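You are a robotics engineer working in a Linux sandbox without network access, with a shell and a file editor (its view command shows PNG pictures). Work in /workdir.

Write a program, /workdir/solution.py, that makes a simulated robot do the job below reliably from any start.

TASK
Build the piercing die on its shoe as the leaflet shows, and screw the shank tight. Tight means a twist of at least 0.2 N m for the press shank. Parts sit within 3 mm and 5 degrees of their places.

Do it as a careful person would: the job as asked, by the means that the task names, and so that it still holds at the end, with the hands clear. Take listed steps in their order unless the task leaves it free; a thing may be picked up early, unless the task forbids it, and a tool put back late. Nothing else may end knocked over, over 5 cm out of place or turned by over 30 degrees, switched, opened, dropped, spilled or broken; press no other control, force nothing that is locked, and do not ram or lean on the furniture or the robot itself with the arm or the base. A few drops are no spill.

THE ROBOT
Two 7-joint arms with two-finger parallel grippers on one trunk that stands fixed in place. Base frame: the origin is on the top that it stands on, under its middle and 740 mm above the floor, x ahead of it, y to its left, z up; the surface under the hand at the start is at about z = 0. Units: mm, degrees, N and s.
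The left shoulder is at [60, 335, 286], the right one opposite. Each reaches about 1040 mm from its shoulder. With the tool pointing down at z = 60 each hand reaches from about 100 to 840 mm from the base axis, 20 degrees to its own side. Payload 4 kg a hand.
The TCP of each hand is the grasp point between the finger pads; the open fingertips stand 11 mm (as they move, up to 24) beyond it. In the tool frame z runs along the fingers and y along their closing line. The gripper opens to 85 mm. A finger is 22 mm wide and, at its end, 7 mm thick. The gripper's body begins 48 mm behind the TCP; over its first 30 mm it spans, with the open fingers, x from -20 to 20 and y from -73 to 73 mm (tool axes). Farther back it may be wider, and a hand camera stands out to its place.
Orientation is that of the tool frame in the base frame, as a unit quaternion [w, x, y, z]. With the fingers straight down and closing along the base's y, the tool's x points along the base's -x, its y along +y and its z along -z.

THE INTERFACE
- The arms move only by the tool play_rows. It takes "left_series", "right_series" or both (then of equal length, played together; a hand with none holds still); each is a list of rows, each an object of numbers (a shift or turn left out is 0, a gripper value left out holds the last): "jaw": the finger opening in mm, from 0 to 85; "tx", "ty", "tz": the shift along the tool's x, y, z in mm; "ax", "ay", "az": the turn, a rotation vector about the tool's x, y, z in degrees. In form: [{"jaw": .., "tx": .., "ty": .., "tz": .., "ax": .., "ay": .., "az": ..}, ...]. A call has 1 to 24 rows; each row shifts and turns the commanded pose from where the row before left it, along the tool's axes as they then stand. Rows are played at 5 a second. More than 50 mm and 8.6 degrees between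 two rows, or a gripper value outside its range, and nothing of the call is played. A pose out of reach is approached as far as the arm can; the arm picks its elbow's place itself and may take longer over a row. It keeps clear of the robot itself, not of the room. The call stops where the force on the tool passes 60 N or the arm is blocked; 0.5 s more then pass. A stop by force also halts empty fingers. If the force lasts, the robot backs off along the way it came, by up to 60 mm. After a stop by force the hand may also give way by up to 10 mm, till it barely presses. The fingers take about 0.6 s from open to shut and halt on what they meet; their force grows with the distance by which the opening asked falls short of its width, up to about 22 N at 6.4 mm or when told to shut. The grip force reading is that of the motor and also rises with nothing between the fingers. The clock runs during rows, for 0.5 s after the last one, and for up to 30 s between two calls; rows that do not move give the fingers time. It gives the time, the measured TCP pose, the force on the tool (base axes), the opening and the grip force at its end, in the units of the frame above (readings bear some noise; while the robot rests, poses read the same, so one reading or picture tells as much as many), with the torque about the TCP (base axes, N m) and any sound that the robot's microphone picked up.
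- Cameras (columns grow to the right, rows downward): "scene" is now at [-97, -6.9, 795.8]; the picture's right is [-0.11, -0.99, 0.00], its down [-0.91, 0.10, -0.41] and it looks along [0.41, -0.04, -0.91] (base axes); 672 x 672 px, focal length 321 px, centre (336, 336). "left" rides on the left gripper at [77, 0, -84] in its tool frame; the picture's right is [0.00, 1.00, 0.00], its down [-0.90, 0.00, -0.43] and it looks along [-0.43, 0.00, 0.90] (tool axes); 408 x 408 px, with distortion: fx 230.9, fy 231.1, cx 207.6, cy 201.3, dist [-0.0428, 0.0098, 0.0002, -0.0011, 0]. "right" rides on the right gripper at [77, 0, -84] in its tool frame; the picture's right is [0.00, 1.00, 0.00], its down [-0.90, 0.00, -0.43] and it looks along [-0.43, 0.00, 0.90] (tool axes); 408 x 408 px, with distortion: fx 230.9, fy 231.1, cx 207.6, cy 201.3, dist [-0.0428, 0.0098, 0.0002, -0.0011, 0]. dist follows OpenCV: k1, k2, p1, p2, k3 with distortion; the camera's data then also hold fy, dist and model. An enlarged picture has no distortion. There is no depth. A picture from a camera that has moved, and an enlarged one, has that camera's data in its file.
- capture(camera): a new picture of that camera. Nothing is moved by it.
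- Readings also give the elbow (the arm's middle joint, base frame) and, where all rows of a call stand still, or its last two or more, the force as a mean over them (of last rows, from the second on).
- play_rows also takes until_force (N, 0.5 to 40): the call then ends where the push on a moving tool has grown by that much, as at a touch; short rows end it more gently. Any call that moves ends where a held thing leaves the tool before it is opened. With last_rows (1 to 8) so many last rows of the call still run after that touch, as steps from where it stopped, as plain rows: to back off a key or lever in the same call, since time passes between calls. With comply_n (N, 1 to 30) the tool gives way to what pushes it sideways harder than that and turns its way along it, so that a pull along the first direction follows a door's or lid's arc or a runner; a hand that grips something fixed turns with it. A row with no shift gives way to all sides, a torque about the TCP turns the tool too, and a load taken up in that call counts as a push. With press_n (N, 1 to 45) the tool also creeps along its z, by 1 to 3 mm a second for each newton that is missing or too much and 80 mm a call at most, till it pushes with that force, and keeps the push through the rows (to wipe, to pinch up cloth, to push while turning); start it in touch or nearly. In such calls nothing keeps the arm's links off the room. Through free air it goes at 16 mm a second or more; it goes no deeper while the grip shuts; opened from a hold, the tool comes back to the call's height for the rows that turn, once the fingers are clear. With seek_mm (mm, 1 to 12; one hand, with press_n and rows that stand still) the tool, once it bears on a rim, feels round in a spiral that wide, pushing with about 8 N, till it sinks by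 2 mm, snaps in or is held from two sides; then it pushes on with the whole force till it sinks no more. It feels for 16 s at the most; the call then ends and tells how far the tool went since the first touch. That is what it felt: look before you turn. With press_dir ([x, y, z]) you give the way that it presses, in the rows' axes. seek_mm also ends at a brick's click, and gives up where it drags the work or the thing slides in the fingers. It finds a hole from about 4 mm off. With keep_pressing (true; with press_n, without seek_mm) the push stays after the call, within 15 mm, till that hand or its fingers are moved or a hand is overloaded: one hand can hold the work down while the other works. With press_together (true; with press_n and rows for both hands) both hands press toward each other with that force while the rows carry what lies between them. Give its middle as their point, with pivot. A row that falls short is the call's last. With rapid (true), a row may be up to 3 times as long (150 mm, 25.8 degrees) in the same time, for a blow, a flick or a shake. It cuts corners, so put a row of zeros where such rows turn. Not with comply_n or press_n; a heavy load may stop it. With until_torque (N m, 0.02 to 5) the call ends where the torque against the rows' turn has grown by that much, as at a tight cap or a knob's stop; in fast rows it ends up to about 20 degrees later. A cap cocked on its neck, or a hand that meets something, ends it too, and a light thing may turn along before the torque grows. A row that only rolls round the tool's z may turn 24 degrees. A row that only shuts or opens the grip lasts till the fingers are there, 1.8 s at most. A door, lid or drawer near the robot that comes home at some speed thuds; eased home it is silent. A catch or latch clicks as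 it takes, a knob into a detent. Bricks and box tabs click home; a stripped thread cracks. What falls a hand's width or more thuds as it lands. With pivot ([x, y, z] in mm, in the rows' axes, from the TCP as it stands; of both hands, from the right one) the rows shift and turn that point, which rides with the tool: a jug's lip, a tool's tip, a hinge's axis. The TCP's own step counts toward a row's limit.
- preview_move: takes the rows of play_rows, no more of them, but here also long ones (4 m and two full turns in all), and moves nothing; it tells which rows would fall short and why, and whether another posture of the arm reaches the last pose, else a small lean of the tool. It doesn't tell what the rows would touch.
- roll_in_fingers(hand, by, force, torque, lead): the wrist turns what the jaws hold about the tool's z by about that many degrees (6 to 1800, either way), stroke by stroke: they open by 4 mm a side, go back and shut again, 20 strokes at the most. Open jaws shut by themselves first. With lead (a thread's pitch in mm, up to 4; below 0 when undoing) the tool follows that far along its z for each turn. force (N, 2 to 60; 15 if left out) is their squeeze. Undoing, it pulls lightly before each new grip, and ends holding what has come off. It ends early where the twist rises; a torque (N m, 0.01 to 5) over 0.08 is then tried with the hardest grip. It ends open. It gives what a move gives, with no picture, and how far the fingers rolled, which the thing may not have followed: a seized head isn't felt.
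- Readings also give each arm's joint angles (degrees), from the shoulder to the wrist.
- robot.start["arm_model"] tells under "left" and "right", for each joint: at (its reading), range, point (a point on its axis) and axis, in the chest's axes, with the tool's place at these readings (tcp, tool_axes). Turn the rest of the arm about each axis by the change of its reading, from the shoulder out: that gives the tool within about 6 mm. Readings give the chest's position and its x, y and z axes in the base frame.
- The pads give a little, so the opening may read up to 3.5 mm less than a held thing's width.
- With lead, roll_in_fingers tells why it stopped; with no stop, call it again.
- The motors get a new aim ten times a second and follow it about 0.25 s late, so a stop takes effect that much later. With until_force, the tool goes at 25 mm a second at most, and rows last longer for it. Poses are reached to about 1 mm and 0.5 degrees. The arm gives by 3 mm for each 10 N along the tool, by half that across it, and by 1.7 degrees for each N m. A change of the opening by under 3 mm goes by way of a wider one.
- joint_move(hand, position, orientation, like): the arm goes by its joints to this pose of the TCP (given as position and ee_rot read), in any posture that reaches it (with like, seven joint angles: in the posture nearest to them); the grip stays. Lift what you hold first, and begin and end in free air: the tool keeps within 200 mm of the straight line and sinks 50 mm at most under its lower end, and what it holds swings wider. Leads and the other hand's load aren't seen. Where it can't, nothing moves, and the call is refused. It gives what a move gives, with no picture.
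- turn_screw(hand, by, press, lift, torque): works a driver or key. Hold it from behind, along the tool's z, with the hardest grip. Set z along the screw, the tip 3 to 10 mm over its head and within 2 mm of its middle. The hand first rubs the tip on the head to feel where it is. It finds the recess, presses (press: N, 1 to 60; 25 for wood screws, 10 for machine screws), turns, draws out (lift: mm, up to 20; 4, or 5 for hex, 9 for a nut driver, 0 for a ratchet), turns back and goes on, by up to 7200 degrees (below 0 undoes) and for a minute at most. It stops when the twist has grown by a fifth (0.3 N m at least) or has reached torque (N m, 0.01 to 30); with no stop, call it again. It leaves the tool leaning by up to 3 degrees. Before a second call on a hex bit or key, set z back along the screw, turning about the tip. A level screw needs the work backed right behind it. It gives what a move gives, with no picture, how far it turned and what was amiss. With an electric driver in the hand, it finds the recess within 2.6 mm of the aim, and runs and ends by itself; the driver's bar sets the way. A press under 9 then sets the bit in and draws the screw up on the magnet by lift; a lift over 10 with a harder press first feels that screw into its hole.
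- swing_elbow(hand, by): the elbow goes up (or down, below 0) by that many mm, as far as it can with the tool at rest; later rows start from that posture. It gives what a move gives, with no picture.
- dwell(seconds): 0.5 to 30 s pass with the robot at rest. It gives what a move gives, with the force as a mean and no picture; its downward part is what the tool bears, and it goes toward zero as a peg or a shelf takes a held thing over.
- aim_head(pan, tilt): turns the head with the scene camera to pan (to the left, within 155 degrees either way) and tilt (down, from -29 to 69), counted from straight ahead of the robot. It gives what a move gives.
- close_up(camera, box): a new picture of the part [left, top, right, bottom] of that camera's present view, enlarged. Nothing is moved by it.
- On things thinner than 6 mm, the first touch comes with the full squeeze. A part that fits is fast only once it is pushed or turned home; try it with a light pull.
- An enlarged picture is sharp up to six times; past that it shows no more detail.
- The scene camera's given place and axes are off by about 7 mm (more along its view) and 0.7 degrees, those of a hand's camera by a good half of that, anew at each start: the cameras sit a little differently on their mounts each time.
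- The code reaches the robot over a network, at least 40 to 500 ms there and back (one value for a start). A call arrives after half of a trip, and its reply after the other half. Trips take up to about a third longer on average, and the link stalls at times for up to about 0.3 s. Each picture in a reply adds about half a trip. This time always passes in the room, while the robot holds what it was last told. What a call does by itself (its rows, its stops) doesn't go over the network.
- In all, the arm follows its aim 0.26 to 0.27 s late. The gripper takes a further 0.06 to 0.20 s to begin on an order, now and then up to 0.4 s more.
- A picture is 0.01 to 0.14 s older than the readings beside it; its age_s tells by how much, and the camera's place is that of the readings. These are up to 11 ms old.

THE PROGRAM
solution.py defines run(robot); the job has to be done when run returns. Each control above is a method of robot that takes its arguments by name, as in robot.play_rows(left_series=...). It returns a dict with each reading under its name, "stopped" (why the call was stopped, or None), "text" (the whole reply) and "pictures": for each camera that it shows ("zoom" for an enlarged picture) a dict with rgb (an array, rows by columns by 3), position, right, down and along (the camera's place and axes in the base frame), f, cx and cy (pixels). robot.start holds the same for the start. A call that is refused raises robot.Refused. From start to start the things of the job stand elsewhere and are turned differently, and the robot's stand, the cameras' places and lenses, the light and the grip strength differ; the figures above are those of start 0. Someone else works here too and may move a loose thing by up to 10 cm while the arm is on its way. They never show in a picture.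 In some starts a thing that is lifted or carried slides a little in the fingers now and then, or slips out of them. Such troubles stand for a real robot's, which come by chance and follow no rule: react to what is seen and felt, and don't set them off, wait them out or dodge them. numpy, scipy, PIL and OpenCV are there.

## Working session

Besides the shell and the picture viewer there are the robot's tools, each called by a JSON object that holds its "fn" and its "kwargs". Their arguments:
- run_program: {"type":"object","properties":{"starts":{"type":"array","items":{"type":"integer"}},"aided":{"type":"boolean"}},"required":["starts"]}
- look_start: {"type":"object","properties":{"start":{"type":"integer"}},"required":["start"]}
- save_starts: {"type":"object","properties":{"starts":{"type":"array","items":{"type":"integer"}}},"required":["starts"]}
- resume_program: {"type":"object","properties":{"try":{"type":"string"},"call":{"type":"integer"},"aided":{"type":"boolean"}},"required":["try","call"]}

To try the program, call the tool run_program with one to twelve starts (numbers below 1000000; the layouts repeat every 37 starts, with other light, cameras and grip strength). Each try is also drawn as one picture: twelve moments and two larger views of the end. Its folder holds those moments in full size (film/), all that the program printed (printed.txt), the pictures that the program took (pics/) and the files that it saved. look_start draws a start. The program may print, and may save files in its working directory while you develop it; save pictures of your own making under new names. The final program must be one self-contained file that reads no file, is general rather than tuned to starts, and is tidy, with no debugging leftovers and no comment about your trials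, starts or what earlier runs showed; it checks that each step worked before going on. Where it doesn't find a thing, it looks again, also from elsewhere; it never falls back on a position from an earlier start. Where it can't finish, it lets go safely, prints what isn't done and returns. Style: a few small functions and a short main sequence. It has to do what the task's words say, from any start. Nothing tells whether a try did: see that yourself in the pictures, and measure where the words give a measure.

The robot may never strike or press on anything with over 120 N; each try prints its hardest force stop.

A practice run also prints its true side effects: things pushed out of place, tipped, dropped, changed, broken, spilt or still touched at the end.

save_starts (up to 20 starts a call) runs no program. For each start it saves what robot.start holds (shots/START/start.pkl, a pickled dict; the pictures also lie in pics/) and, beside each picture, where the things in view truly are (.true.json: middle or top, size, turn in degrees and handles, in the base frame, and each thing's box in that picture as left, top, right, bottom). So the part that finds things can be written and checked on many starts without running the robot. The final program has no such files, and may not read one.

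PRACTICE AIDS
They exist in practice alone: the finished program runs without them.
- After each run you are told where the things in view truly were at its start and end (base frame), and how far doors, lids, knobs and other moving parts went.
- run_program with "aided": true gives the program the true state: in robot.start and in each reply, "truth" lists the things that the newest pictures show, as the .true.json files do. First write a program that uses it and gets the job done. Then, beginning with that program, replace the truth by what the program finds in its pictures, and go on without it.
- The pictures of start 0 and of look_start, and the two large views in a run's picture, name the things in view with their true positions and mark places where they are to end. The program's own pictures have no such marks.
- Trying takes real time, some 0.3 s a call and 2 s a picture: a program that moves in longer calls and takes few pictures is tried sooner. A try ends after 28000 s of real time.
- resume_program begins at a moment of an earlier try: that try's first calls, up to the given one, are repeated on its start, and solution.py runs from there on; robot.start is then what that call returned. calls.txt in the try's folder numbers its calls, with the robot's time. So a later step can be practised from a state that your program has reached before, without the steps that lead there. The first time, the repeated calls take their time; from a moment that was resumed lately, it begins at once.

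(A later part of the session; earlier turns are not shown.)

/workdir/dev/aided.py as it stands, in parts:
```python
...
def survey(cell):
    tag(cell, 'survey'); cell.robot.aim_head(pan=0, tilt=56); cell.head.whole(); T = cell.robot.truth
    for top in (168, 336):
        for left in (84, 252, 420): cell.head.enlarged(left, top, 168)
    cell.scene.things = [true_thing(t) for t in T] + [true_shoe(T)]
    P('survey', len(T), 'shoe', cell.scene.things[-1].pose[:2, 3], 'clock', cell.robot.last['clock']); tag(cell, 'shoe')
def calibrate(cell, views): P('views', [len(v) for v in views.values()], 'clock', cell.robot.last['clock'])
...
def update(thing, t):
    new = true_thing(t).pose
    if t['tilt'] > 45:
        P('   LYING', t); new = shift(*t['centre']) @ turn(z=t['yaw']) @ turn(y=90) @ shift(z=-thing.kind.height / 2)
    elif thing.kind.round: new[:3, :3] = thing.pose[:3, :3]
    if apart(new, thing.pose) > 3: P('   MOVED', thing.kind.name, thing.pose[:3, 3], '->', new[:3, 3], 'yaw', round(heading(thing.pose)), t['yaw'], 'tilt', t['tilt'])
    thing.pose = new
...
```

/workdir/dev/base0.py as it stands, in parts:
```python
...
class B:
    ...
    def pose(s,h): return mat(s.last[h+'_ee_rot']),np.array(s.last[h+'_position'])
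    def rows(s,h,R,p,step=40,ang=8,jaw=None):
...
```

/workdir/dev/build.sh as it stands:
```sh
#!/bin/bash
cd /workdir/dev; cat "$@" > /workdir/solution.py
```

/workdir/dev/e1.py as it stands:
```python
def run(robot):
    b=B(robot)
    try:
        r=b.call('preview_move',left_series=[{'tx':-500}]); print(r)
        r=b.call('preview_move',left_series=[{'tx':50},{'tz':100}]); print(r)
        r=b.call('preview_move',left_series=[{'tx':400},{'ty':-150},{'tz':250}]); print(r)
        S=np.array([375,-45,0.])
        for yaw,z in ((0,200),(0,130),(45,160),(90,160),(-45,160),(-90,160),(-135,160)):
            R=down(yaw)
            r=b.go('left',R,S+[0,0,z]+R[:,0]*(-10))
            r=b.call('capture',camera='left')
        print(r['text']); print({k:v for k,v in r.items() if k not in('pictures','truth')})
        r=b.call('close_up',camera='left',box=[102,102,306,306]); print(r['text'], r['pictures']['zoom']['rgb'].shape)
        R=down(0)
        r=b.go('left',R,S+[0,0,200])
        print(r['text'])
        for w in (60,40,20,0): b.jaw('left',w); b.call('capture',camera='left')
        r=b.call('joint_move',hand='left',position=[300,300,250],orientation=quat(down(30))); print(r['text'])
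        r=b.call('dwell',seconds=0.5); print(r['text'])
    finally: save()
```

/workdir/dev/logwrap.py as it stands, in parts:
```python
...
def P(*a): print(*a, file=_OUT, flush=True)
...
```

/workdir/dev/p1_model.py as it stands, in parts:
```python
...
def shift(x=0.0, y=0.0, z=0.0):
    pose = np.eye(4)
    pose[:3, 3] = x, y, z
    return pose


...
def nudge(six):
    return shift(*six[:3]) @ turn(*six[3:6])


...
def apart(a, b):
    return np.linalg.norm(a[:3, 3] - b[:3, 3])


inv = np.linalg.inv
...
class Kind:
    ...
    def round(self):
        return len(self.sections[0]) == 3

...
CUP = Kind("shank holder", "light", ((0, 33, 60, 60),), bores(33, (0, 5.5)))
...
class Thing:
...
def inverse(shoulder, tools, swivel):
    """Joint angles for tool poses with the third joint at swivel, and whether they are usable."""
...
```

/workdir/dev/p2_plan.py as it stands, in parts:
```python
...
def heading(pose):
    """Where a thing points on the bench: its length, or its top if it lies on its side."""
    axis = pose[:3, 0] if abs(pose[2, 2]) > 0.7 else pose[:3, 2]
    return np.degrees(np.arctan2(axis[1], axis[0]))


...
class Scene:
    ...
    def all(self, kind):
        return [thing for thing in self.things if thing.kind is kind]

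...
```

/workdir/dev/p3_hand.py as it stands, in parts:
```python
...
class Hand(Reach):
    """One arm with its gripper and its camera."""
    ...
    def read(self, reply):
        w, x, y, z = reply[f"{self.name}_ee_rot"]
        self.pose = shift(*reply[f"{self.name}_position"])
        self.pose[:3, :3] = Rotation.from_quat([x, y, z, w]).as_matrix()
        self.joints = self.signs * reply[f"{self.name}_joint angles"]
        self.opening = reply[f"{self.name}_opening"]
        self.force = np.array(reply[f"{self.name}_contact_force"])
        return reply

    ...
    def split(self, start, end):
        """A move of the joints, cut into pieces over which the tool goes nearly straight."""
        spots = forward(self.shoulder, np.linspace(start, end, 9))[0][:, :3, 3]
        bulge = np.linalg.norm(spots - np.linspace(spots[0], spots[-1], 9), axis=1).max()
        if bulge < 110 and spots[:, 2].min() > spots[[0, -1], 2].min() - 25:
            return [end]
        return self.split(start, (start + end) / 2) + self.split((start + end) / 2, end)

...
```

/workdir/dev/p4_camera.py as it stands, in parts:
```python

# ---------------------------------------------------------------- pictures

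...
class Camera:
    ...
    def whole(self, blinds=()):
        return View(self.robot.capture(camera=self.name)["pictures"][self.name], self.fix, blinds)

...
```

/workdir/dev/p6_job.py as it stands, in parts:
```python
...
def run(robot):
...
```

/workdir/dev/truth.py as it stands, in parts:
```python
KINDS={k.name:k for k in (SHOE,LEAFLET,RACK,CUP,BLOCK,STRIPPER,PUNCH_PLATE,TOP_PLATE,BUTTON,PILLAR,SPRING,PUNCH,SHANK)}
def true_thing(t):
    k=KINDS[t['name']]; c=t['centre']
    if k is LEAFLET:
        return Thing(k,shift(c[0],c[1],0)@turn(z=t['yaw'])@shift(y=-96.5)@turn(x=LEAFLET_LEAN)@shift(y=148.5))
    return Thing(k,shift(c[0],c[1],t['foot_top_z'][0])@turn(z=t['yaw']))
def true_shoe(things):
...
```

```bash
cd /workdir/dev && python3 - <<'E'
s=open('aided.py').read()
s=s.replace("cell.head.whole(); T = cell.robot.truth","cell.head.whole(); T = cell.robot.start['truth']")
s=s.replace("    P('survey', len(T)","    if not cell.scene.all(CUP): cell.scene.things.insert(0, Thing(CUP, cell.scene.things[-1].pose @ shift(260, 85)))\n    P('survey', len(T)")
open('aided.py','w').write(s)
E
cat > mock.py <<'E'
import sys,pickle,json,os,copy,numpy as np
os.makedirs('/tmp/mock',exist_ok=True); os.chdir('/tmp/mock')
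exec(open('/workdir/solution.py').read())
class Mock:
    class Refused(Exception): pass
    def __init__(s,n):
        s.start=pickle.load(open(f'/workdir/shots/{n}/start.pkl','rb')); s.T=json.load(open(f'/workdir/shots/{n}/pics/000_scene.true.json'))['things']
        s.start['truth']=copy.deepcopy(s.T); s.st={k:v for k,v in s.start.items() if k!='pictures'}; s.h={n:Hand(s,n,None) for n in('left','right')}; s.held=None; s.t=0
    def rep(s,**k):
        r=dict(s.st,text='',stopped=None,pictures={},clock=round(s.t))
        for n,h in s.h.items():
            x,y,z,w=Rotation.from_matrix(h.pose[:3,:3]).as_quat(); r.update({n+'_position':h.pose[:3,3].tolist(),n+'_ee_rot':[w,x,y,z],n+'_joint angles':(h.joints*h.signs).tolist(),n+'_opening':h.opening})
        if s.held:
            h,t,g=s.held; p=h.pose@g; t['centre']=(p@shift(z=KINDS[t['name']].height/2))[:3,3].tolist(); t['foot_top_z']=[p[2,3],0]; t['yaw']=heading(p)
        r['truth']=copy.deepcopy(s.T); r.update(k); return r
    def play_rows(s,**k):
        n='left' if 'left_series' in k else 'right'; h=s.h[n]; s.t+=.6+.2*len(k[n+'_series'])
        for r in k[n+'_series']:
            v=[r.get(a,0) for a in('tx','ty','tz','ax','ay','az')]; assert np.linalg.norm(v[:3])<=50 and np.linalg.norm(v[3:])<=8.6; h.pose=h.pose@nudge(v)
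            if 'jaw' in r:
                h.opening=r['jaw']; s.held=None
                for t in s.T:
                    if r['jaw']==0 and KINDS[t['name']].width and apart(true_thing(t).pose@shift(z=KINDS[t['name']].grip),h.pose@shift(z=18))<(15 if KINDS[t['name']].round else 55) and (not s.held or t['centre'][2]>s.held[1]['centre'][2]):
                        s.held=(h,t,inv(h.pose)@true_thing(t).pose); h.opening=KINDS[t['name']].width
        h.joints=inverse(h.shoulder,h.pose[None],h.joints[2])[0][0]; return s.rep()
    def joint_move(s,hand,position,orientation,like):
        h=s.h[hand]; w,x,y,z=orientation; h.pose=shift(*position); h.pose[:3,:3]=Rotation.from_quat([x,y,z,w]).as_matrix(); j=h.signs*like; s.t+=1+np.abs(j-h.joints).max()/22; h.joints=j; return s.rep()
    def capture(s,camera): return s.rep(pictures={camera:s.start['pictures'][camera]})
    def close_up(s,camera,box): return s.rep(pictures={'zoom':s.start['pictures'][camera]})
    def aim_head(s,**k): return s.rep()
    def roll_in_fingers(s,**k): return s.rep(stopped='tight')
run(Mock(int(sys.argv[1]))); print(open('out.txt').read()[-int(sys.argv[2]):])
E
./build.sh p1_model.py p2_plan.py p4_camera.py p3_hand.py p6_job.py logwrap.py truth.py aided.py; time python3 mock.py 2 2200 | cut -c1-150
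```

```text
The die is built and its shank is tight.
ated die spring [ 0.  0. -1.] 0 clock 228
plan l cost 5 at [221. -79.  52.] lean 0 
 seated die spring [ 0.  0. -1.] 0 clock 250
plan l cost 6 at [ 220. -334.   25.] lean 40 
 seated punch plate [ 0. -0. -1.] 0 clock 274
plan l cost 3 at [240. 127.  71.] lean 0 
 seated round punch [ 0.  -0.   0.8] 0 clock 296
plan l cost 6 at [230. 323.  71.] lean 20 
 seated round punch [0.  0.  3.2] 0 clock 319
plan r cost 4 at [ 345. -300.   23.] lean 0 
 seated top plate [ 0.  0. -1.] 0 clock 345
plan r cost 0 at [452.  29.  72.] lean 0 
 seated press shank [ 0. -0. -1.] 0 clock 365
   stop 339 roll_in_fingers tight
roll [390.   10.  167.9] {'stopped': 'tight', 'clock': 369, 'arm_model': {'left': {'at': [131.63, -43.72, 75.52, 86.16, 43.34, 102.69, 130.37], 'range
    [([389, 9, 129], -104, 0)]

real	0m37.807s
user	0m37.593s
sys	0m0.244s
```

{"fn": "run_program", "kwargs": {"starts": [0,2,6,12], "aided": true}}

```text
start 0: the program ran to its end; ended at 682 s after 417 calls; force stops 0; side effects: none; picture: runs/012_start0/film.png
truly, at the start (base frame, mm): guide pillar middle [412.0, 313.0, 74.0], turned -72.0 degrees; die button middle [304.0, 107.0, 8.0], turned -121.0 degrees; die spring middle [330.0, 161.0, 25.0], turned -26.0 degrees; round punch middle [488.0, -128.0, 29.0], turned 9.0 degrees; guide pillar middle [426.0, 270.0, 74.0], turned -72.0 degrees; die button middle [116.0, 76.0, 8.0], turned -37.0 degrees; die spring middle [157.0, -34.0, 25.0], turned -67.0 degrees; round punch middle [241.0, 49.0, 29.0], turned -157.0 degrees; die block middle [284.0, 267.0, 8.0], turned 177.0 degrees; stripper bridge middle [272.0, -38.0, 7.0], turned -91.0 degrees; punch plate middle [119.0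, -150.0, 8.0], turned -140.0 degrees; top plate middle [285.0, -321.0, 8.0], turned -106.0 degrees; press shank middle [458.0, -369.0, 34.0], turned -85.0 degrees; shank holder middle [475.0, -300.0, 17.0], turned -90.0 degrees; pillar holder middle [430.0, 256.0, 17.0], turned -72.0 degrees; leaflet middle [624.0, -40.0, 133.0], turned -90.0 degrees
truly, at the end (base frame, mm): guide pillar middle [390.0, 38.0, 66.0], turned -71.0 degrees; die spring middle [390.0, 37.0, 55.0], turned -15.0 degrees; round punch middle [390.0, -60.0, 78.0], turned -16.0 degrees; guide pillar middle [390.0, -118.0, 66.0], turned -150.0 degrees; die spring middle [390.0, -119.0, 55.0], turned -75.0 degrees; round punch middle [390.0, -20.0, 78.0], turned -109.0 degrees; die block middle [390.0, -40.0, 33.0], turned 90.0 degrees; stripper bridge middle [390.0, -40.0, 48.0], turned -90.0 degrees; punch plate middle [390.0, -40.0, 88.0], turned -90.0 degrees; top plate middle [390.0, -40.0, 104.0], turned -90.0 degrees; press shank middle [390.0, -40.0, 120.0], turned -25.0 degrees; leaflet middle [624.0, -40.0, 133.0], turned -90.0 degrees; shank holder middle [475.0, -300.0, 17.0], turned -90.0 degrees; pillar holder middle [430.0, 256.0, 17.0], turned -72.0 degrees
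Trying again: the right arm was stopped: stopped (right hand): the held thing left the tool; the commanded pose is now the measured one.
Trying again: the top plate slipped out of the fingers.
The die is built and its shank is tight.

start 2: the program ran to its end; ended at 803 s after 429 calls; force stops 0; side effects: none; picture: runs/012_start2/film.png
truly, at the start (base frame, mm): guide pillar middle [480.0, 406.0, 74.0], turned -100.0 degrees; die button middle [310.0, -106.0, 8.0], turned 67.0 degrees; die spring middle [459.0, -97.0, 25.0], turned -12.0 degrees; round punch middle [240.0, 127.0, 29.0], turned 65.0 degrees; guide pillar middle [473.0, 361.0, 74.0], turned -100.0 degrees; die button middle [187.0, 287.0, 8.0], turned -147.0 degrees; die spring middle [221.0, -79.0, 25.0], turned -84.0 degrees; round punch middle [226.0, 324.0, 29.0], turned 163.0 degrees; die block middle [288.0, 219.0, 8.0], turned -39.0 degrees; stripper bridge middle [243.0, 1.0, 7.0], turned 13.0 degrees; punch plate middle [217.0, -340.0, 8.0], turned -119.0 degrees; top plate middle [345.0, -300.0, 8.0], turned 92.0 degrees; press shank middle [452.0, 29.0, 34.0], turned -108.0 degrees; leaflet middle [610.0, 22.0, 133.0], turned -88.0 degrees; shank holder middle [475.0, -250.0, 17.0], turned -90.0 degrees; pillar holder middle [470.0, 347.0, 17.0], turned -100.0 degrees
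truly, at the end (base frame, mm): guide pillar middle [390.0, 88.0, 66.0], turned -150.0 degrees; die spring middle [389.0, -67.0, 55.0], turned 1.0 degrees; guide pillar middle [390.0, -68.0, 66.0], turned 166.0 degrees; die spring middle [390.0, 88.0, 55.0], turned -31.0 degrees; round punch middle [390.0, 30.0, 78.0], turned -178.0 degrees; die block middle [390.0, 10.0, 33.0], turned -90.0 degrees; stripper bridge middle [390.0, 10.0, 48.0], turned 90.0 degrees; punch plate middle [390.0, 10.0, 88.0], turned -91.0 degrees; top plate middle [390.0, 10.0, 104.0], turned 89.0 degrees; press shank middle [390.0, 10.0, 120.0], turned -116.0 degrees; leaflet middle [610.0, 22.0, 133.0], turned -88.0 degrees; shank holder middle [475.0, -250.0, 17.0], turned -90.0 degrees; pillar holder middle [470.0, 347.0, 17.0], turned -100.0 degrees
The die is built and its shank is tight.

start 6: the program ran to its end; ended at 410 s after 327 calls; force stops 0; side effects: none; picture: runs/012_start6/film.png
truly, at the start (base frame, mm): guide pillar middle [295.0, 175.0, 74.0], turned -1.0 degrees; die button middle [750.0, 163.0, 8.0], turned -164.0 degrees; die spring middle [631.0, 183.0, 25.0], turned 117.0 degrees; round punch middle [287.0, -29.0, 29.0], turned -37.0 degrees; guide pillar middle [340.0, 173.0, 74.0], turned -1.0 degrees; die button middle [562.0, 172.0, 8.0], turned -64.0 degrees; die spring middle [492.0, -4.0, 25.0], turned -105.0 degrees; round punch middle [298.0, 250.0, 29.0], turned -155.0 degrees; die block middle [617.0, -54.0, 8.0], turned -179.0 degrees; stripper bridge middle [190.0, -37.0, 7.0], turned 12.0 degrees; punch plate middle [864.0, -185.0, 8.0], turned -18.0 degrees; top plate middle [975.0, 15.0, 8.0], turned -111.0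 degrees; press shank middle [724.0, 51.0, 34.0], turned -64.0 degrees; pillar holder middle [355.0, 173.0, 17.0], turned -1.0 degrees; leaflet middle [590.0, 324.0, 133.0], turned 0.0 degrees
truly, at the end (base frame, mm): guide pillar middle [512.0, 90.0, 66.0], turned -31.0 degrees; die spring middle [669.0, 90.0, 55.0], turned 105.0 degrees; round punch middle [610.0, 90.0, 78.0], turned 2.0 degrees; guide pillar middle [668.0, 90.0, 66.0], turned -103.0 degrees; die spring middle [512.0, 90.0, 55.0], turned -90.0 degrees; round punch middle [266.0, 258.0, 7.0], turned -107.0 degrees; die block middle [590.0, 90.0, 33.0], turned 180.0 degrees; stripper bridge middle [590.0, 90.0, 48.0], turned 0.0 degrees; punch plate middle [590.0, 90.0, 88.0], turned 0.0 degrees; top plate middle [975.0, 15.0, 8.0], turned -111.0 degrees; press shank middle [724.0, 51.0, 34.0], turned -64.0 degrees; pillar holder middle [355.0, 173.0, 17.0], turned -1.0 degrees; leaflet middle [590.0, 324.0, 133.0], turned 0.0 degrees
Trying again: the right hand was held up on its way.
Trying again: the round punch slipped out of the fingers.
Trying again: no hand can get at the round punch.
Trying again: no hand can get at the round punch.
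Trying again: no hand can get at the round punch.
Trying again: no hand can get at the round punch.
Trying again: no hand can get at the round punch.
Trying again: no hand can get at the round punch.
Stopped: the round punch could not be seated. Not done: round punch, top plate, press shank, tightening the shank

start 12: the program ran to its end; ended at 818 s after 433 calls; force stops 0; side effects: none; picture: runs/012_start12/film.png
truly, at the start (base frame, mm): guide pillar middle [908.0, -181.0, 74.0], turned -175.0 degrees; die button middle [661.0, 93.0, 8.0], turned -82.0 degrees; die spring middle [602.0, 16.0, 25.0], turned -111.0 degrees; round punch middle [659.0, -30.0, 29.0], turned 9.0 degrees; guide pillar middle [863.0, -185.0, 74.0], turned -175.0 degrees; die button middle [556.0, 129.0, 8.0], turned 8.0 degrees; die spring middle [555.0, 228.0, 25.0], turned -121.0 degrees; round punch middle [705.0, -92.0, 29.0], turned -5.0 degrees; die block middle [882.0, 46.0, 8.0], turned -58.0 degrees; stripper bridge middle [615.0, -180.0, 7.0], turned 171.0 degrees; punch plate middle [194.0, 144.0, 8.0], turned 158.0 degrees; top plate middle [278.0, 0.0, 8.0], turned -19.0 degrees; press shank middle [447.0, 74.0, 34.0], turned -131.0 degrees; leaflet middle [510.0, -324.0, 133.0], turned 180.0 degrees; shank holder middle [250.0, -175.0, 17.0], turned 180.0 degrees
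truly, at the end (base frame, mm): guide pillar middle [588.0, -90.0, 66.0], turned 171.0 degrees; die spring middle [432.0, -90.0, 55.0], turned -104.0 degrees; guide pillar middle [432.0, -90.0, 66.0], turned 166.0 degrees; die spring middle [589.0, -91.0, 55.0], turned 164.0 degrees; punch plate middle [510.0, -90.0, 88.0], turned 0.0 degrees; top plate middle [510.0, -90.0, 104.0], turned 0.0 degrees; press shank middle [510.0, -90.0, 120.0], turned -145.0 degrees; leaflet middle [510.0, -324.0, 133.0], turned 180.0 degrees; shank holder middle [250.0, -175.0, 17.0], turned 180.0 degrees; pillar holder middle [848.0, -186.0, 17.0], turned -175.0 degrees
Trying again: the left hand was held up on its way.
The die is built and its shank is tight.
```

```bash
cd /workdir && cat runs/012_start0/out.txt | cut -c1-420; for s in 2 6 12; do echo == $s; grep -v -e '^ seated' -e '^plan' -e '^roll' runs/012_start$s/out.txt | cut -c1-260 | uniq; done
```

```text
survey 16 shoe [390. -40.] clock 17.0
views [9, 9] clock 62.6
plan l cost 5 at [286. 267.  25.] lean 10 
 seated die block [0. 0. 0.] 0 clock 99.0
plan l cost 3 at [304. 107.  31.] lean 0 
 seated die button [0. 0. 0.] 0 clock 125.4
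plan l cost 5 at [118.  76.  31.] lean 10 
   SLID die button world [-0.4  0.2 -1.9] tool [-0.5  0.4  1.8] tilt 1 call 108
 seated die button [0. 0. 0.] 0 clock 159.4
plan l cost 2 at [272. -38.  24.] lean 0 
 seated stripper bridge [0. 0. 0.] 0 clock 186.1
plan l cost 0 at [426. 270. 135.] lean 0 
 seated guide pillar [0. 0. 0.] 0 clock 214.7
plan l cost 0 at [412. 313. 135.] lean 0 
 seated guide pillar [0. 0. 0.] 0 clock 242.7
plan l cost 5 at [157. -34.  52.] lean 0 
 seated die spring [ 0. -1.  0.] 0 clock 274.9
plan l cost 5 at [330. 161.  52.] lean 0 
 seated die spring [-1. -1.  0.] 0 clock 306.8
plan l cost 2 at [ 120. -149.   24.] lean 10 
   SLID punch plate world [-0.2  0.1 -5.2] tool [-0.8  0.2  5.1] tilt 0 call 262
 seated punch plate [0. 0. 0.] 0 clock 336.4
plan l cost 2 at [ 488. -128.   71.] lean 0 
 seated round punch [0.  1.  0.5] 0 clock 366.9
plan l cost 2 at [241.  49.  71.] lean 0 
 seated round punch [0.  0.  0.5] 0 clock 395.2
plan r cost 6 at [ 286. -318.   25.] lean 20 
   stop 345 joint_move stopped (right hand): the held thing left the tool; the commanded pose is now the measured one
   SOUND 345 joint_move heard: thud
TROUBLE the right arm was stopped: stopped (right hand): the held thing left the tool; the commanded pose is now the measured one
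   LOST [([341, -258, 8], -93, 0)] hand [233.8 136.7  47.8] call 351
   MOVED top plate [ 285. -321.    0.] -> [ 341. -258.    0.] yaw -106 -93.0 tilt 0
TROUBLE the top plate slipped out of the fingers
plan r cost 3 at [ 341. -258.   23.] lean 0 
   SLID top plate world [ 0.1  0.7 -3.5] tool [0.7 0.1 3.5] tilt 0 call 370
 seated top plate [0. 0. 0.] 0 clock 466.9
plan r cost 0 at [ 458. -369.   72.] lean 0 
 seated press shank [ 0.  0. -1.] 0 clock 491.9
roll [389.4 -40.3 162.9] {'stopped': None, 'clock': 565.6, 'fingers rolled': 1010.0, 'strokes': 6, 'pictures': {}} ['clock: 565.6', 'fingers rolled: 1010.0', 'strokes: 6']
    [([390, -40, 125], 56, 0)]
roll [389.6 -40.3 160.1] {'stopped': None, 'clock': 625.2, 'fingers rolled': 720.0, 'strokes': 5, 'pictures': {}} ['clock: 625.2', 'fingers rolled: 720.0', 'strokes: 5']
    [([390, -40, 122], 58, 0)]
   stop 412 roll_in_fingers it turns too hard, or the strokes slip, at about 0.32 N m
roll [390.2 -40.1 158.8] {'stopped': 'it turns too hard, or the strokes slip, at about 0.32 N m', 'clock': 679.1, 'fingers rolled': 444.0, 'strokes': 5, 'pictures': {}} ['clock: 679.1', 'fingers rolled: 444.0', 'strokes: 5', 'stopped: it turns too hard, or the strokes slip, at about 0.32 N m']
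    [([390, -40, 120], -25, 0)]
== 2
survey 16 shoe [390.  10.] clock 21.3
views [9, 9] clock 74.0
    [([390, 10, 125], 96, 0)]
    [([390, 10, 122], 97, 0)]
   stop 424 roll_in_fingers the twist at the wrist rose to the torque asked for
    [([390, 10, 120], -116, 0)]
== 6
survey 15 shoe [590.  90.] clock 17.8
views [9, 9] clock 62.1
   SLID guide pillar world [-0.   0.2 -3.6] tool [0.5 0.2 3.6] tilt 0 call 168
   stop 321 play_rows stopped in row 3 (right hand): the held thing left the tool; the commanded pose is now the measured one
TROUBLE the right hand was held up on its way
   LOST [([610, 90, 78], 2, 0), ([266, 258, 7], -107, 87)] hand [365.4  44.9  93.3] call 326
   LYING {'name': 'round punch', 'centre': [266.0, 258.0, 7.0], 'size': [15.0, 15.0, 57.0], 'yaw': -107.0, 'tilt': 87, 'foot_top_z': [-5.0, 19.0]}
   MOVED round punch [298. 250.   0.] -> [274.3 285.3   7. ] yaw -155 -107.0 tilt 87
TROUBLE the round punch slipped out of the fingers
TROUBLE no hand can get at the round punch
== 12
survey 15 shoe [510. -90.] clock 17.3
views [9, 9] clock 67.9
TROUBLE the left hand was held up on its way
   stop 54 play_rows stopped in row 4 (left hand): the arm was blocked; the commanded pose is now the measured one
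   SLID die block world [-0.4  0.1  0.6] tool [-0.5 -0.4 -0.3] tilt 3 call 57
   SLID punch plate world [-0.1 -0.8 -6.9] tool [-0.1  0.8  6.9] tilt 0 call 305
    [([510, -90, 125], 54, 0)]
    [([510, -90, 122], -125, 0)]
   stop 428 roll_in_fingers the twist at the wrist rose to the torque asked for
    [([510, -90, 120], -145, 0)]
```

```bash
cd /workdir
cat > dev/logs.py <<'E'
import pickle,cv2,numpy as np
def load(d):
    return pickle.load(open(f'/workdir/runs/{d}/log.pkl','rb'))
def pic(r):
    p=dict(next(iter(r['pictures'].values()))); p['rgb']=cv2.imdecode(np.frombuffer(p['rgb'],np.uint8),1)[...,::-1].copy(); return p
def mont(ims,cols,out,size=None):
    if size: ims=[cv2.resize(i,(size,size),interpolation=cv2.INTER_AREA) for i in ims]
    ims=list(ims)+[np.zeros_like(ims[0])]*(-len(ims)%cols)
    cv2.imwrite(out,np.vstack([np.hstack(ims[i:i+cols]) for i in range(0,len(ims),cols)])[...,::-1])
E
cd dev; python3 - <<'E'
from logs import *
np.set_printoptions(suppress=True,precision=1,linewidth=200)
L=load('012_start12')
for i,(name,k,r,tag) in enumerate(L[46:58],47):
    if r and 'left_position' in r: print(i,name,len(k.get('left_series',[])),r['left_position'],r['left_joint angles'],r['left_contact_force'],r['stopped'],[l for l in r['text'].split('\n') if not l.startswith(('left','right','chest','head','clock'))])
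print([l for l in open('/workdir/runs/012_start12/out.txt')][2:8])
ims=[]
for d in ('012_start0','012_start6'):
    L=load(d)
    for name,k,r,tag in L:
        if tag and tag['tag']=='lost' and name=='capture': ims.append(pic(r)['rgb'])
mont(ims,4,'/tmp/m.png',408)
E
```

```text
47 play_rows 1 [875.1, 54.7, 41.1] [4.7, 77.8, -4.7, 37.6, -52.3, 44.3, -93.8] [0.6, 0.2, 1.4] None []
48 play_rows 3 [874.3, 55.2, 22.1] [4.4, 79.5, -5.6, 37.7, -53.1, 43.0, -92.3] [-0.1, 0.5, -0.4] None []
49 play_rows 1 [875.1, 55.5, 24.8] [4.3, 79.2, -5.9, 38.2, -53.2, 42.5, -91.6] [0.8, 0.2, -1.1] None []
50 play_rows 1 [875.8, 56.7, 24.1] [4.5, 79.2, -5.3, 37.8, -52.9, 42.7, -92.3] [-0.5, -0.2, 0.3] None []
51 play_rows 1 [876.0, 54.4, 24.1] [4.4, 79.8, -5.6, 36.8, -52.9, 43.5, -92.1] [0.2, 0.4, -0.4] None []
52 play_rows 1 [876.5, 54.2, 24.2] [4.4, 79.9, -5.6, 36.7, -52.9, 43.5, -92.0] [0.3, 1.5, -0.2] None []
53 play_rows 3 [870.5, 54.8, 33.1] [4.7, 78.4, -4.7, 37.5, -52.1, 44.9, -94.5] [-0.8, 0.9, -4.1] None []
54 play_rows 4 [847.7, 57.6, 66.9] [5.8, 74.7, -0.9, 36.1, -47.7, 53.7, -106.5] [0.2, -1.2, -6.7] stopped in row 4 (left hand): the arm was blocked; the commanded pose is now the measured one ['stops so far: 1', 'stopped in row 4 (left hand): the arm was blocked; the commanded pose is now the measured one']
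55 joint_move 0 [393.2, 168.1, 184.0] [-6.5, 37.0, -1.1, 103.0, -39.1, 78.2, -32.3] [-0.9, -0.2, -4.9] None ['stops so far: 1']
56 play_rows 5 [392.4, 169.4, 45.6] [-7.1, 53.7, -2.0, 104.6, -42.1, 63.9, -20.4] [-0.1, 0.9, -5.2] None ['stops so far: 1']
58 play_rows 2 [394.6, 166.9, 28.9] [-6.1, 56.0, -1.0, 103.8, -43.3, 63.2, -18.9] [-0.5, 0.9, -5.8] None ['stops so far: 1']
['plan l cost 11 at [876.  56.  24.] lean 50 \n', 'TROUBLE the left hand was held up on its way\n', '   stop 54 play_rows stopped in row 4 (left hand): the arm was blocked; the commanded pose is now the measured one\n', '   SLID die block world [-0.4  0.1  0.6] tool [-0.5 -0.4 -0.3] tilt 3 call 57\n', 'plan l cost 2 at [388. 159.  24.] lean 0 \n', ' seated die block [0. 0. 0.] 0 clock 151.2\n']
```

View /tmp/m.png

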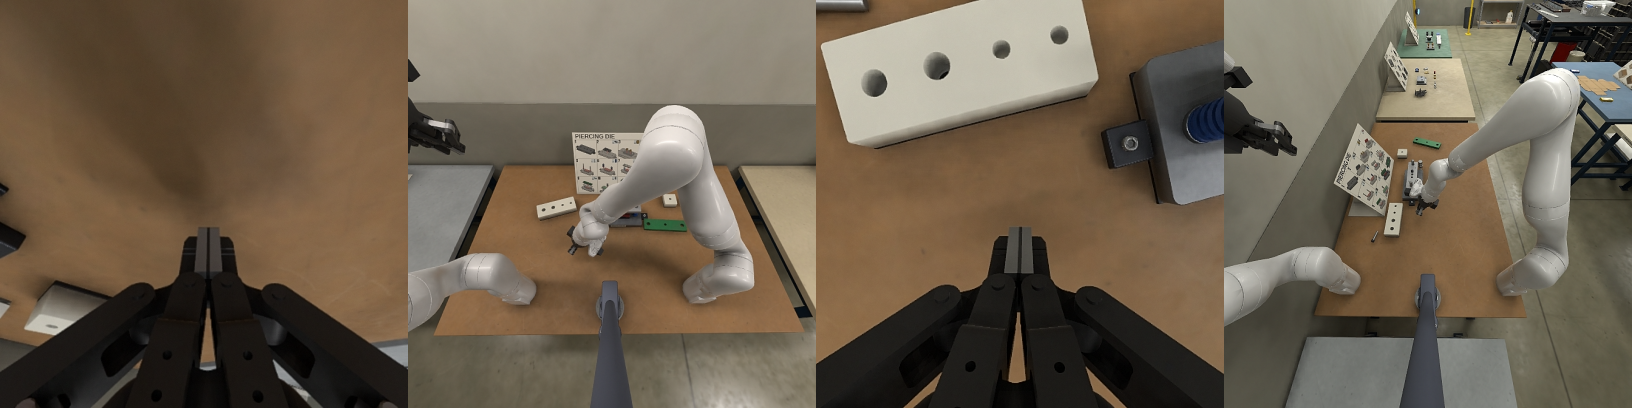

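```bash
cd /workdir/dev; python3 - <<'E'
from logs import *
def stitched(d):
    L=load(d); P=[pic(r) for n,k,r,t in L if t and t['tag']=='survey' and r['pictures']]
    whole=P[0]['rgb'].astype(np.float32); big=np.zeros((1344,2016,3),np.float32)
    for p,(top,left) in zip(P[1:],[(t,l) for t in (168,336) for l in (84,252,420)]):
        tile=p['rgb'].astype(np.float32); small=cv2.resize(tile,(168,168),interpolation=cv2.INTER_AREA)
        ref=whole[top:top+168,left:left+168]; g=np.median((ref+1)/(small+1),axis=(0,1)); print(d,g.round(3),p['f'],p['cx'],p['cy'],P[0]['f'])
        big[(top-168)*4:(top-168)*4+672,(left-84)*4:(left-84)*4+672]=tile*g
    return big.clip(0,255).astype(np.uint8)
a=stitched('012_start6'); b=stitched('012_start2')
cv2.imwrite('/tmp/a.png',a[60:1344,500:1560,::-1]); cv2.imwrite('/tmp/b.png',b[330:1150,200:1750,::-1])
E
```

```text
012_start6 [0.998 0.998 0.998] 1170.2 1008.0 672.0 292.5
012_start6 [0.999 0.999 1.001] 1170.2 336.0 672.0 292.5
012_start6 [1.004 1.004 1.007] 1170.2 -336.0 672.0 292.5
012_start6 [0.984 0.985 0.986] 1170.2 1008.0 0.0 292.5
012_start6 [0.983 0.983 0.983] 1170.2 336.0 0.0 292.5
012_start6 [0.981 0.982 0.982] 1170.2 -336.0 0.0 292.5
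012_start2 [0.945 0.945 0.945] 1327.6 1008.0 672.0 331.9
012_start2 [0.972 0.972 0.971] 1327.6 336.0 672.0 331.9
012_start2 [0.942 0.943 0.943] 1327.6 -336.0 672.0 331.9
012_start2 [0.94  0.941 0.94 ] 1327.6 1008.0 0.0 331.9
012_start2 [0.921 0.921 0.92 ] 1327.6 336.0 0.0 331.9
012_start2 [0.923 0.923 0.922] 1327.6 -336.0 0.0 331.9
```

View /tmp/a.png

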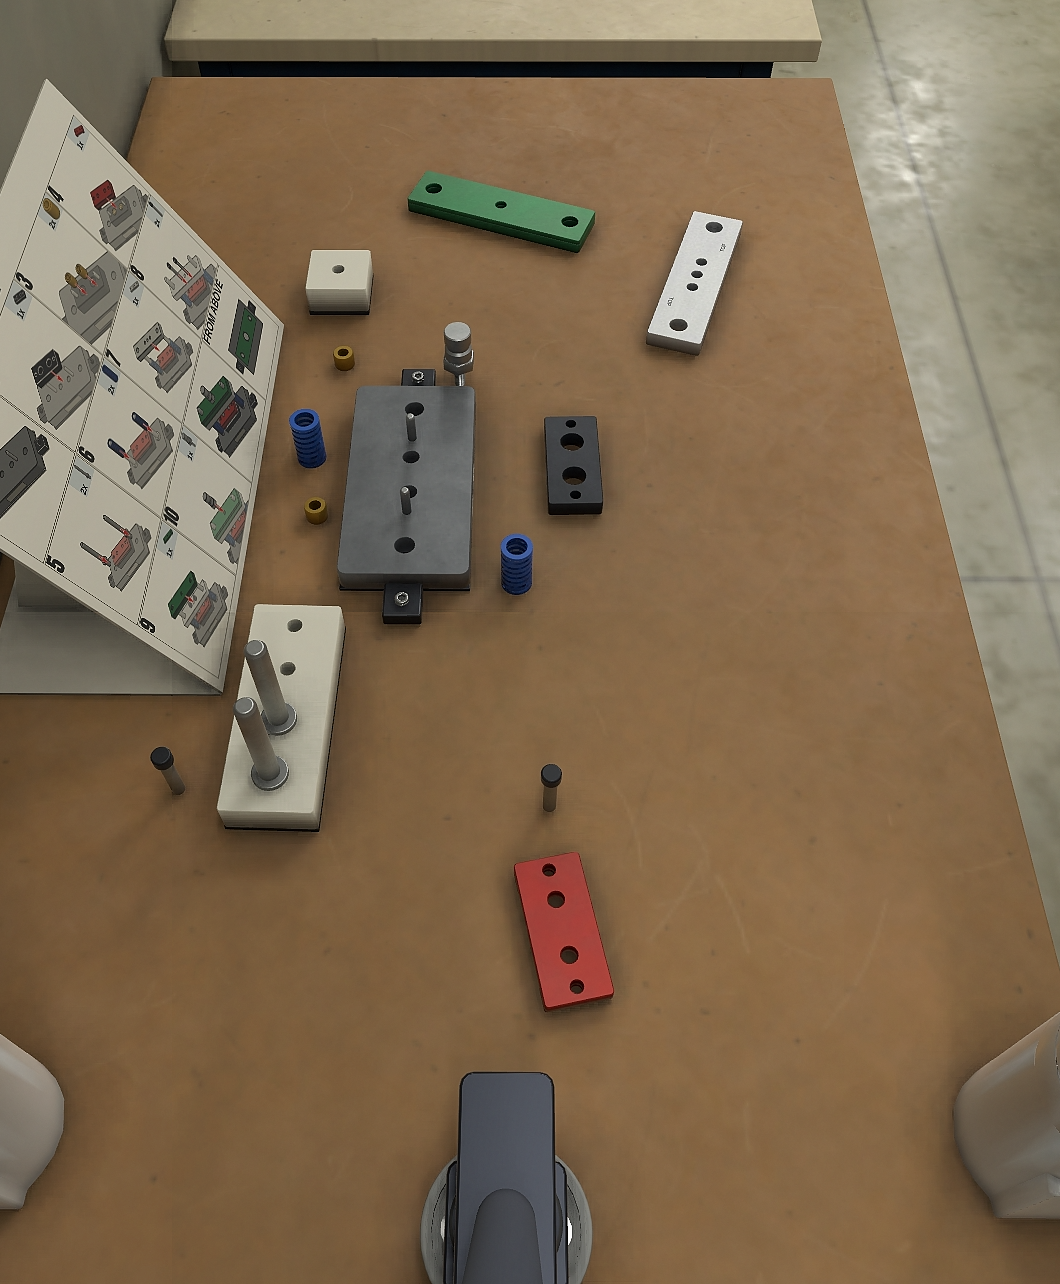

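View /tmp/b.png

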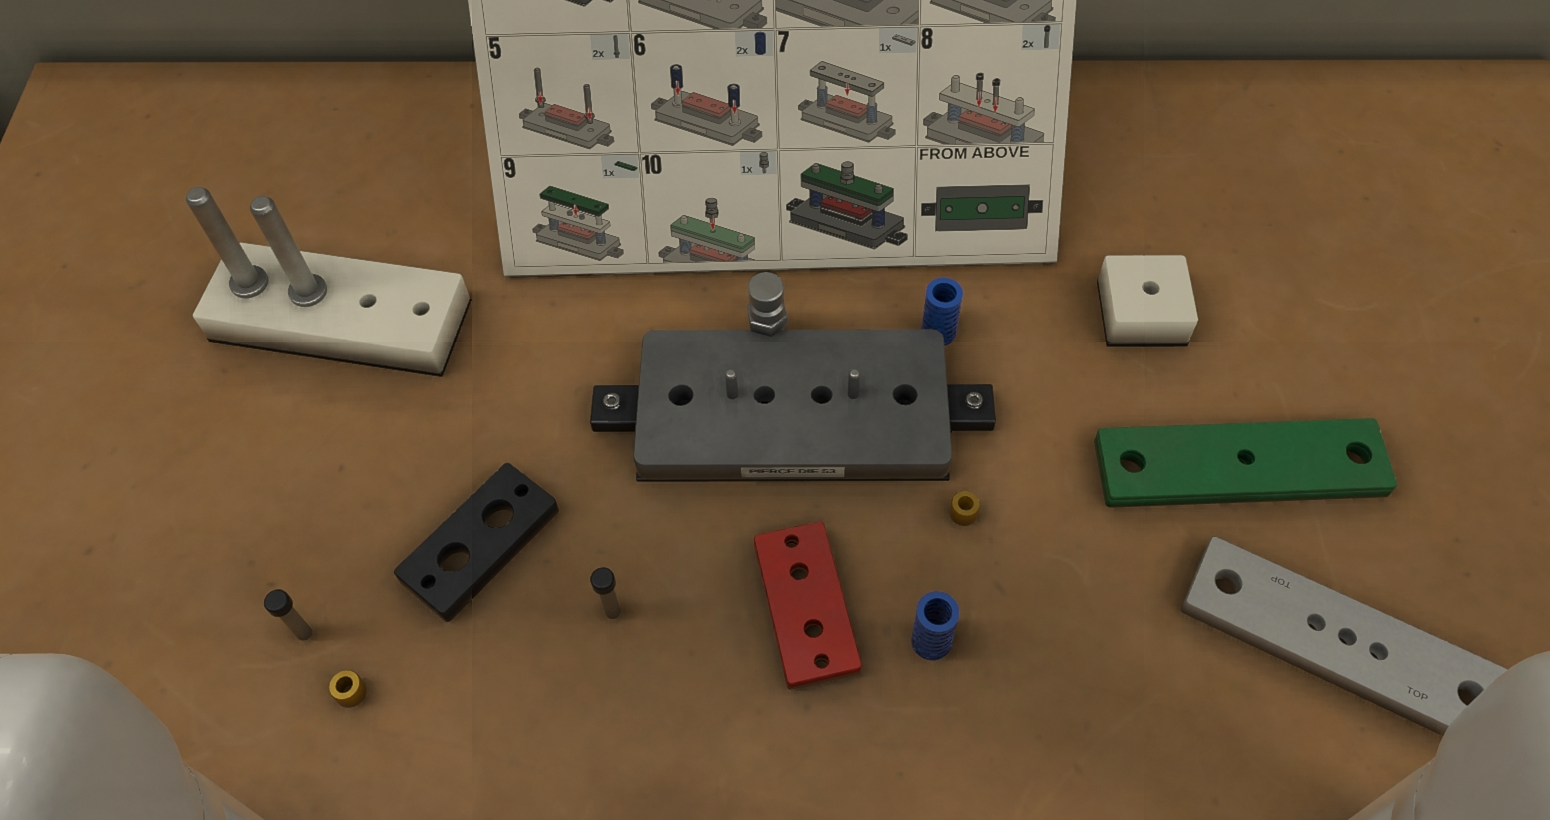

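```bash
cd /workdir/dev; python3 - <<'E'
from logs import *
L=load('012_start12'); rows={}
for n,k,r,t in L:
    if t and r and r['pictures'] and n=='close_up' and t['tag'] in('hover','low','held','seated'):
        rows.setdefault(t['tag'],{})[t['part']]=pic(r)['rgb']
names=list(rows['seated'])
mont([rows[g][n] for g in ('hover','low','held','seated') for n in names],9,'/tmp/m.png',220)
E
```

```text
(no output)
```

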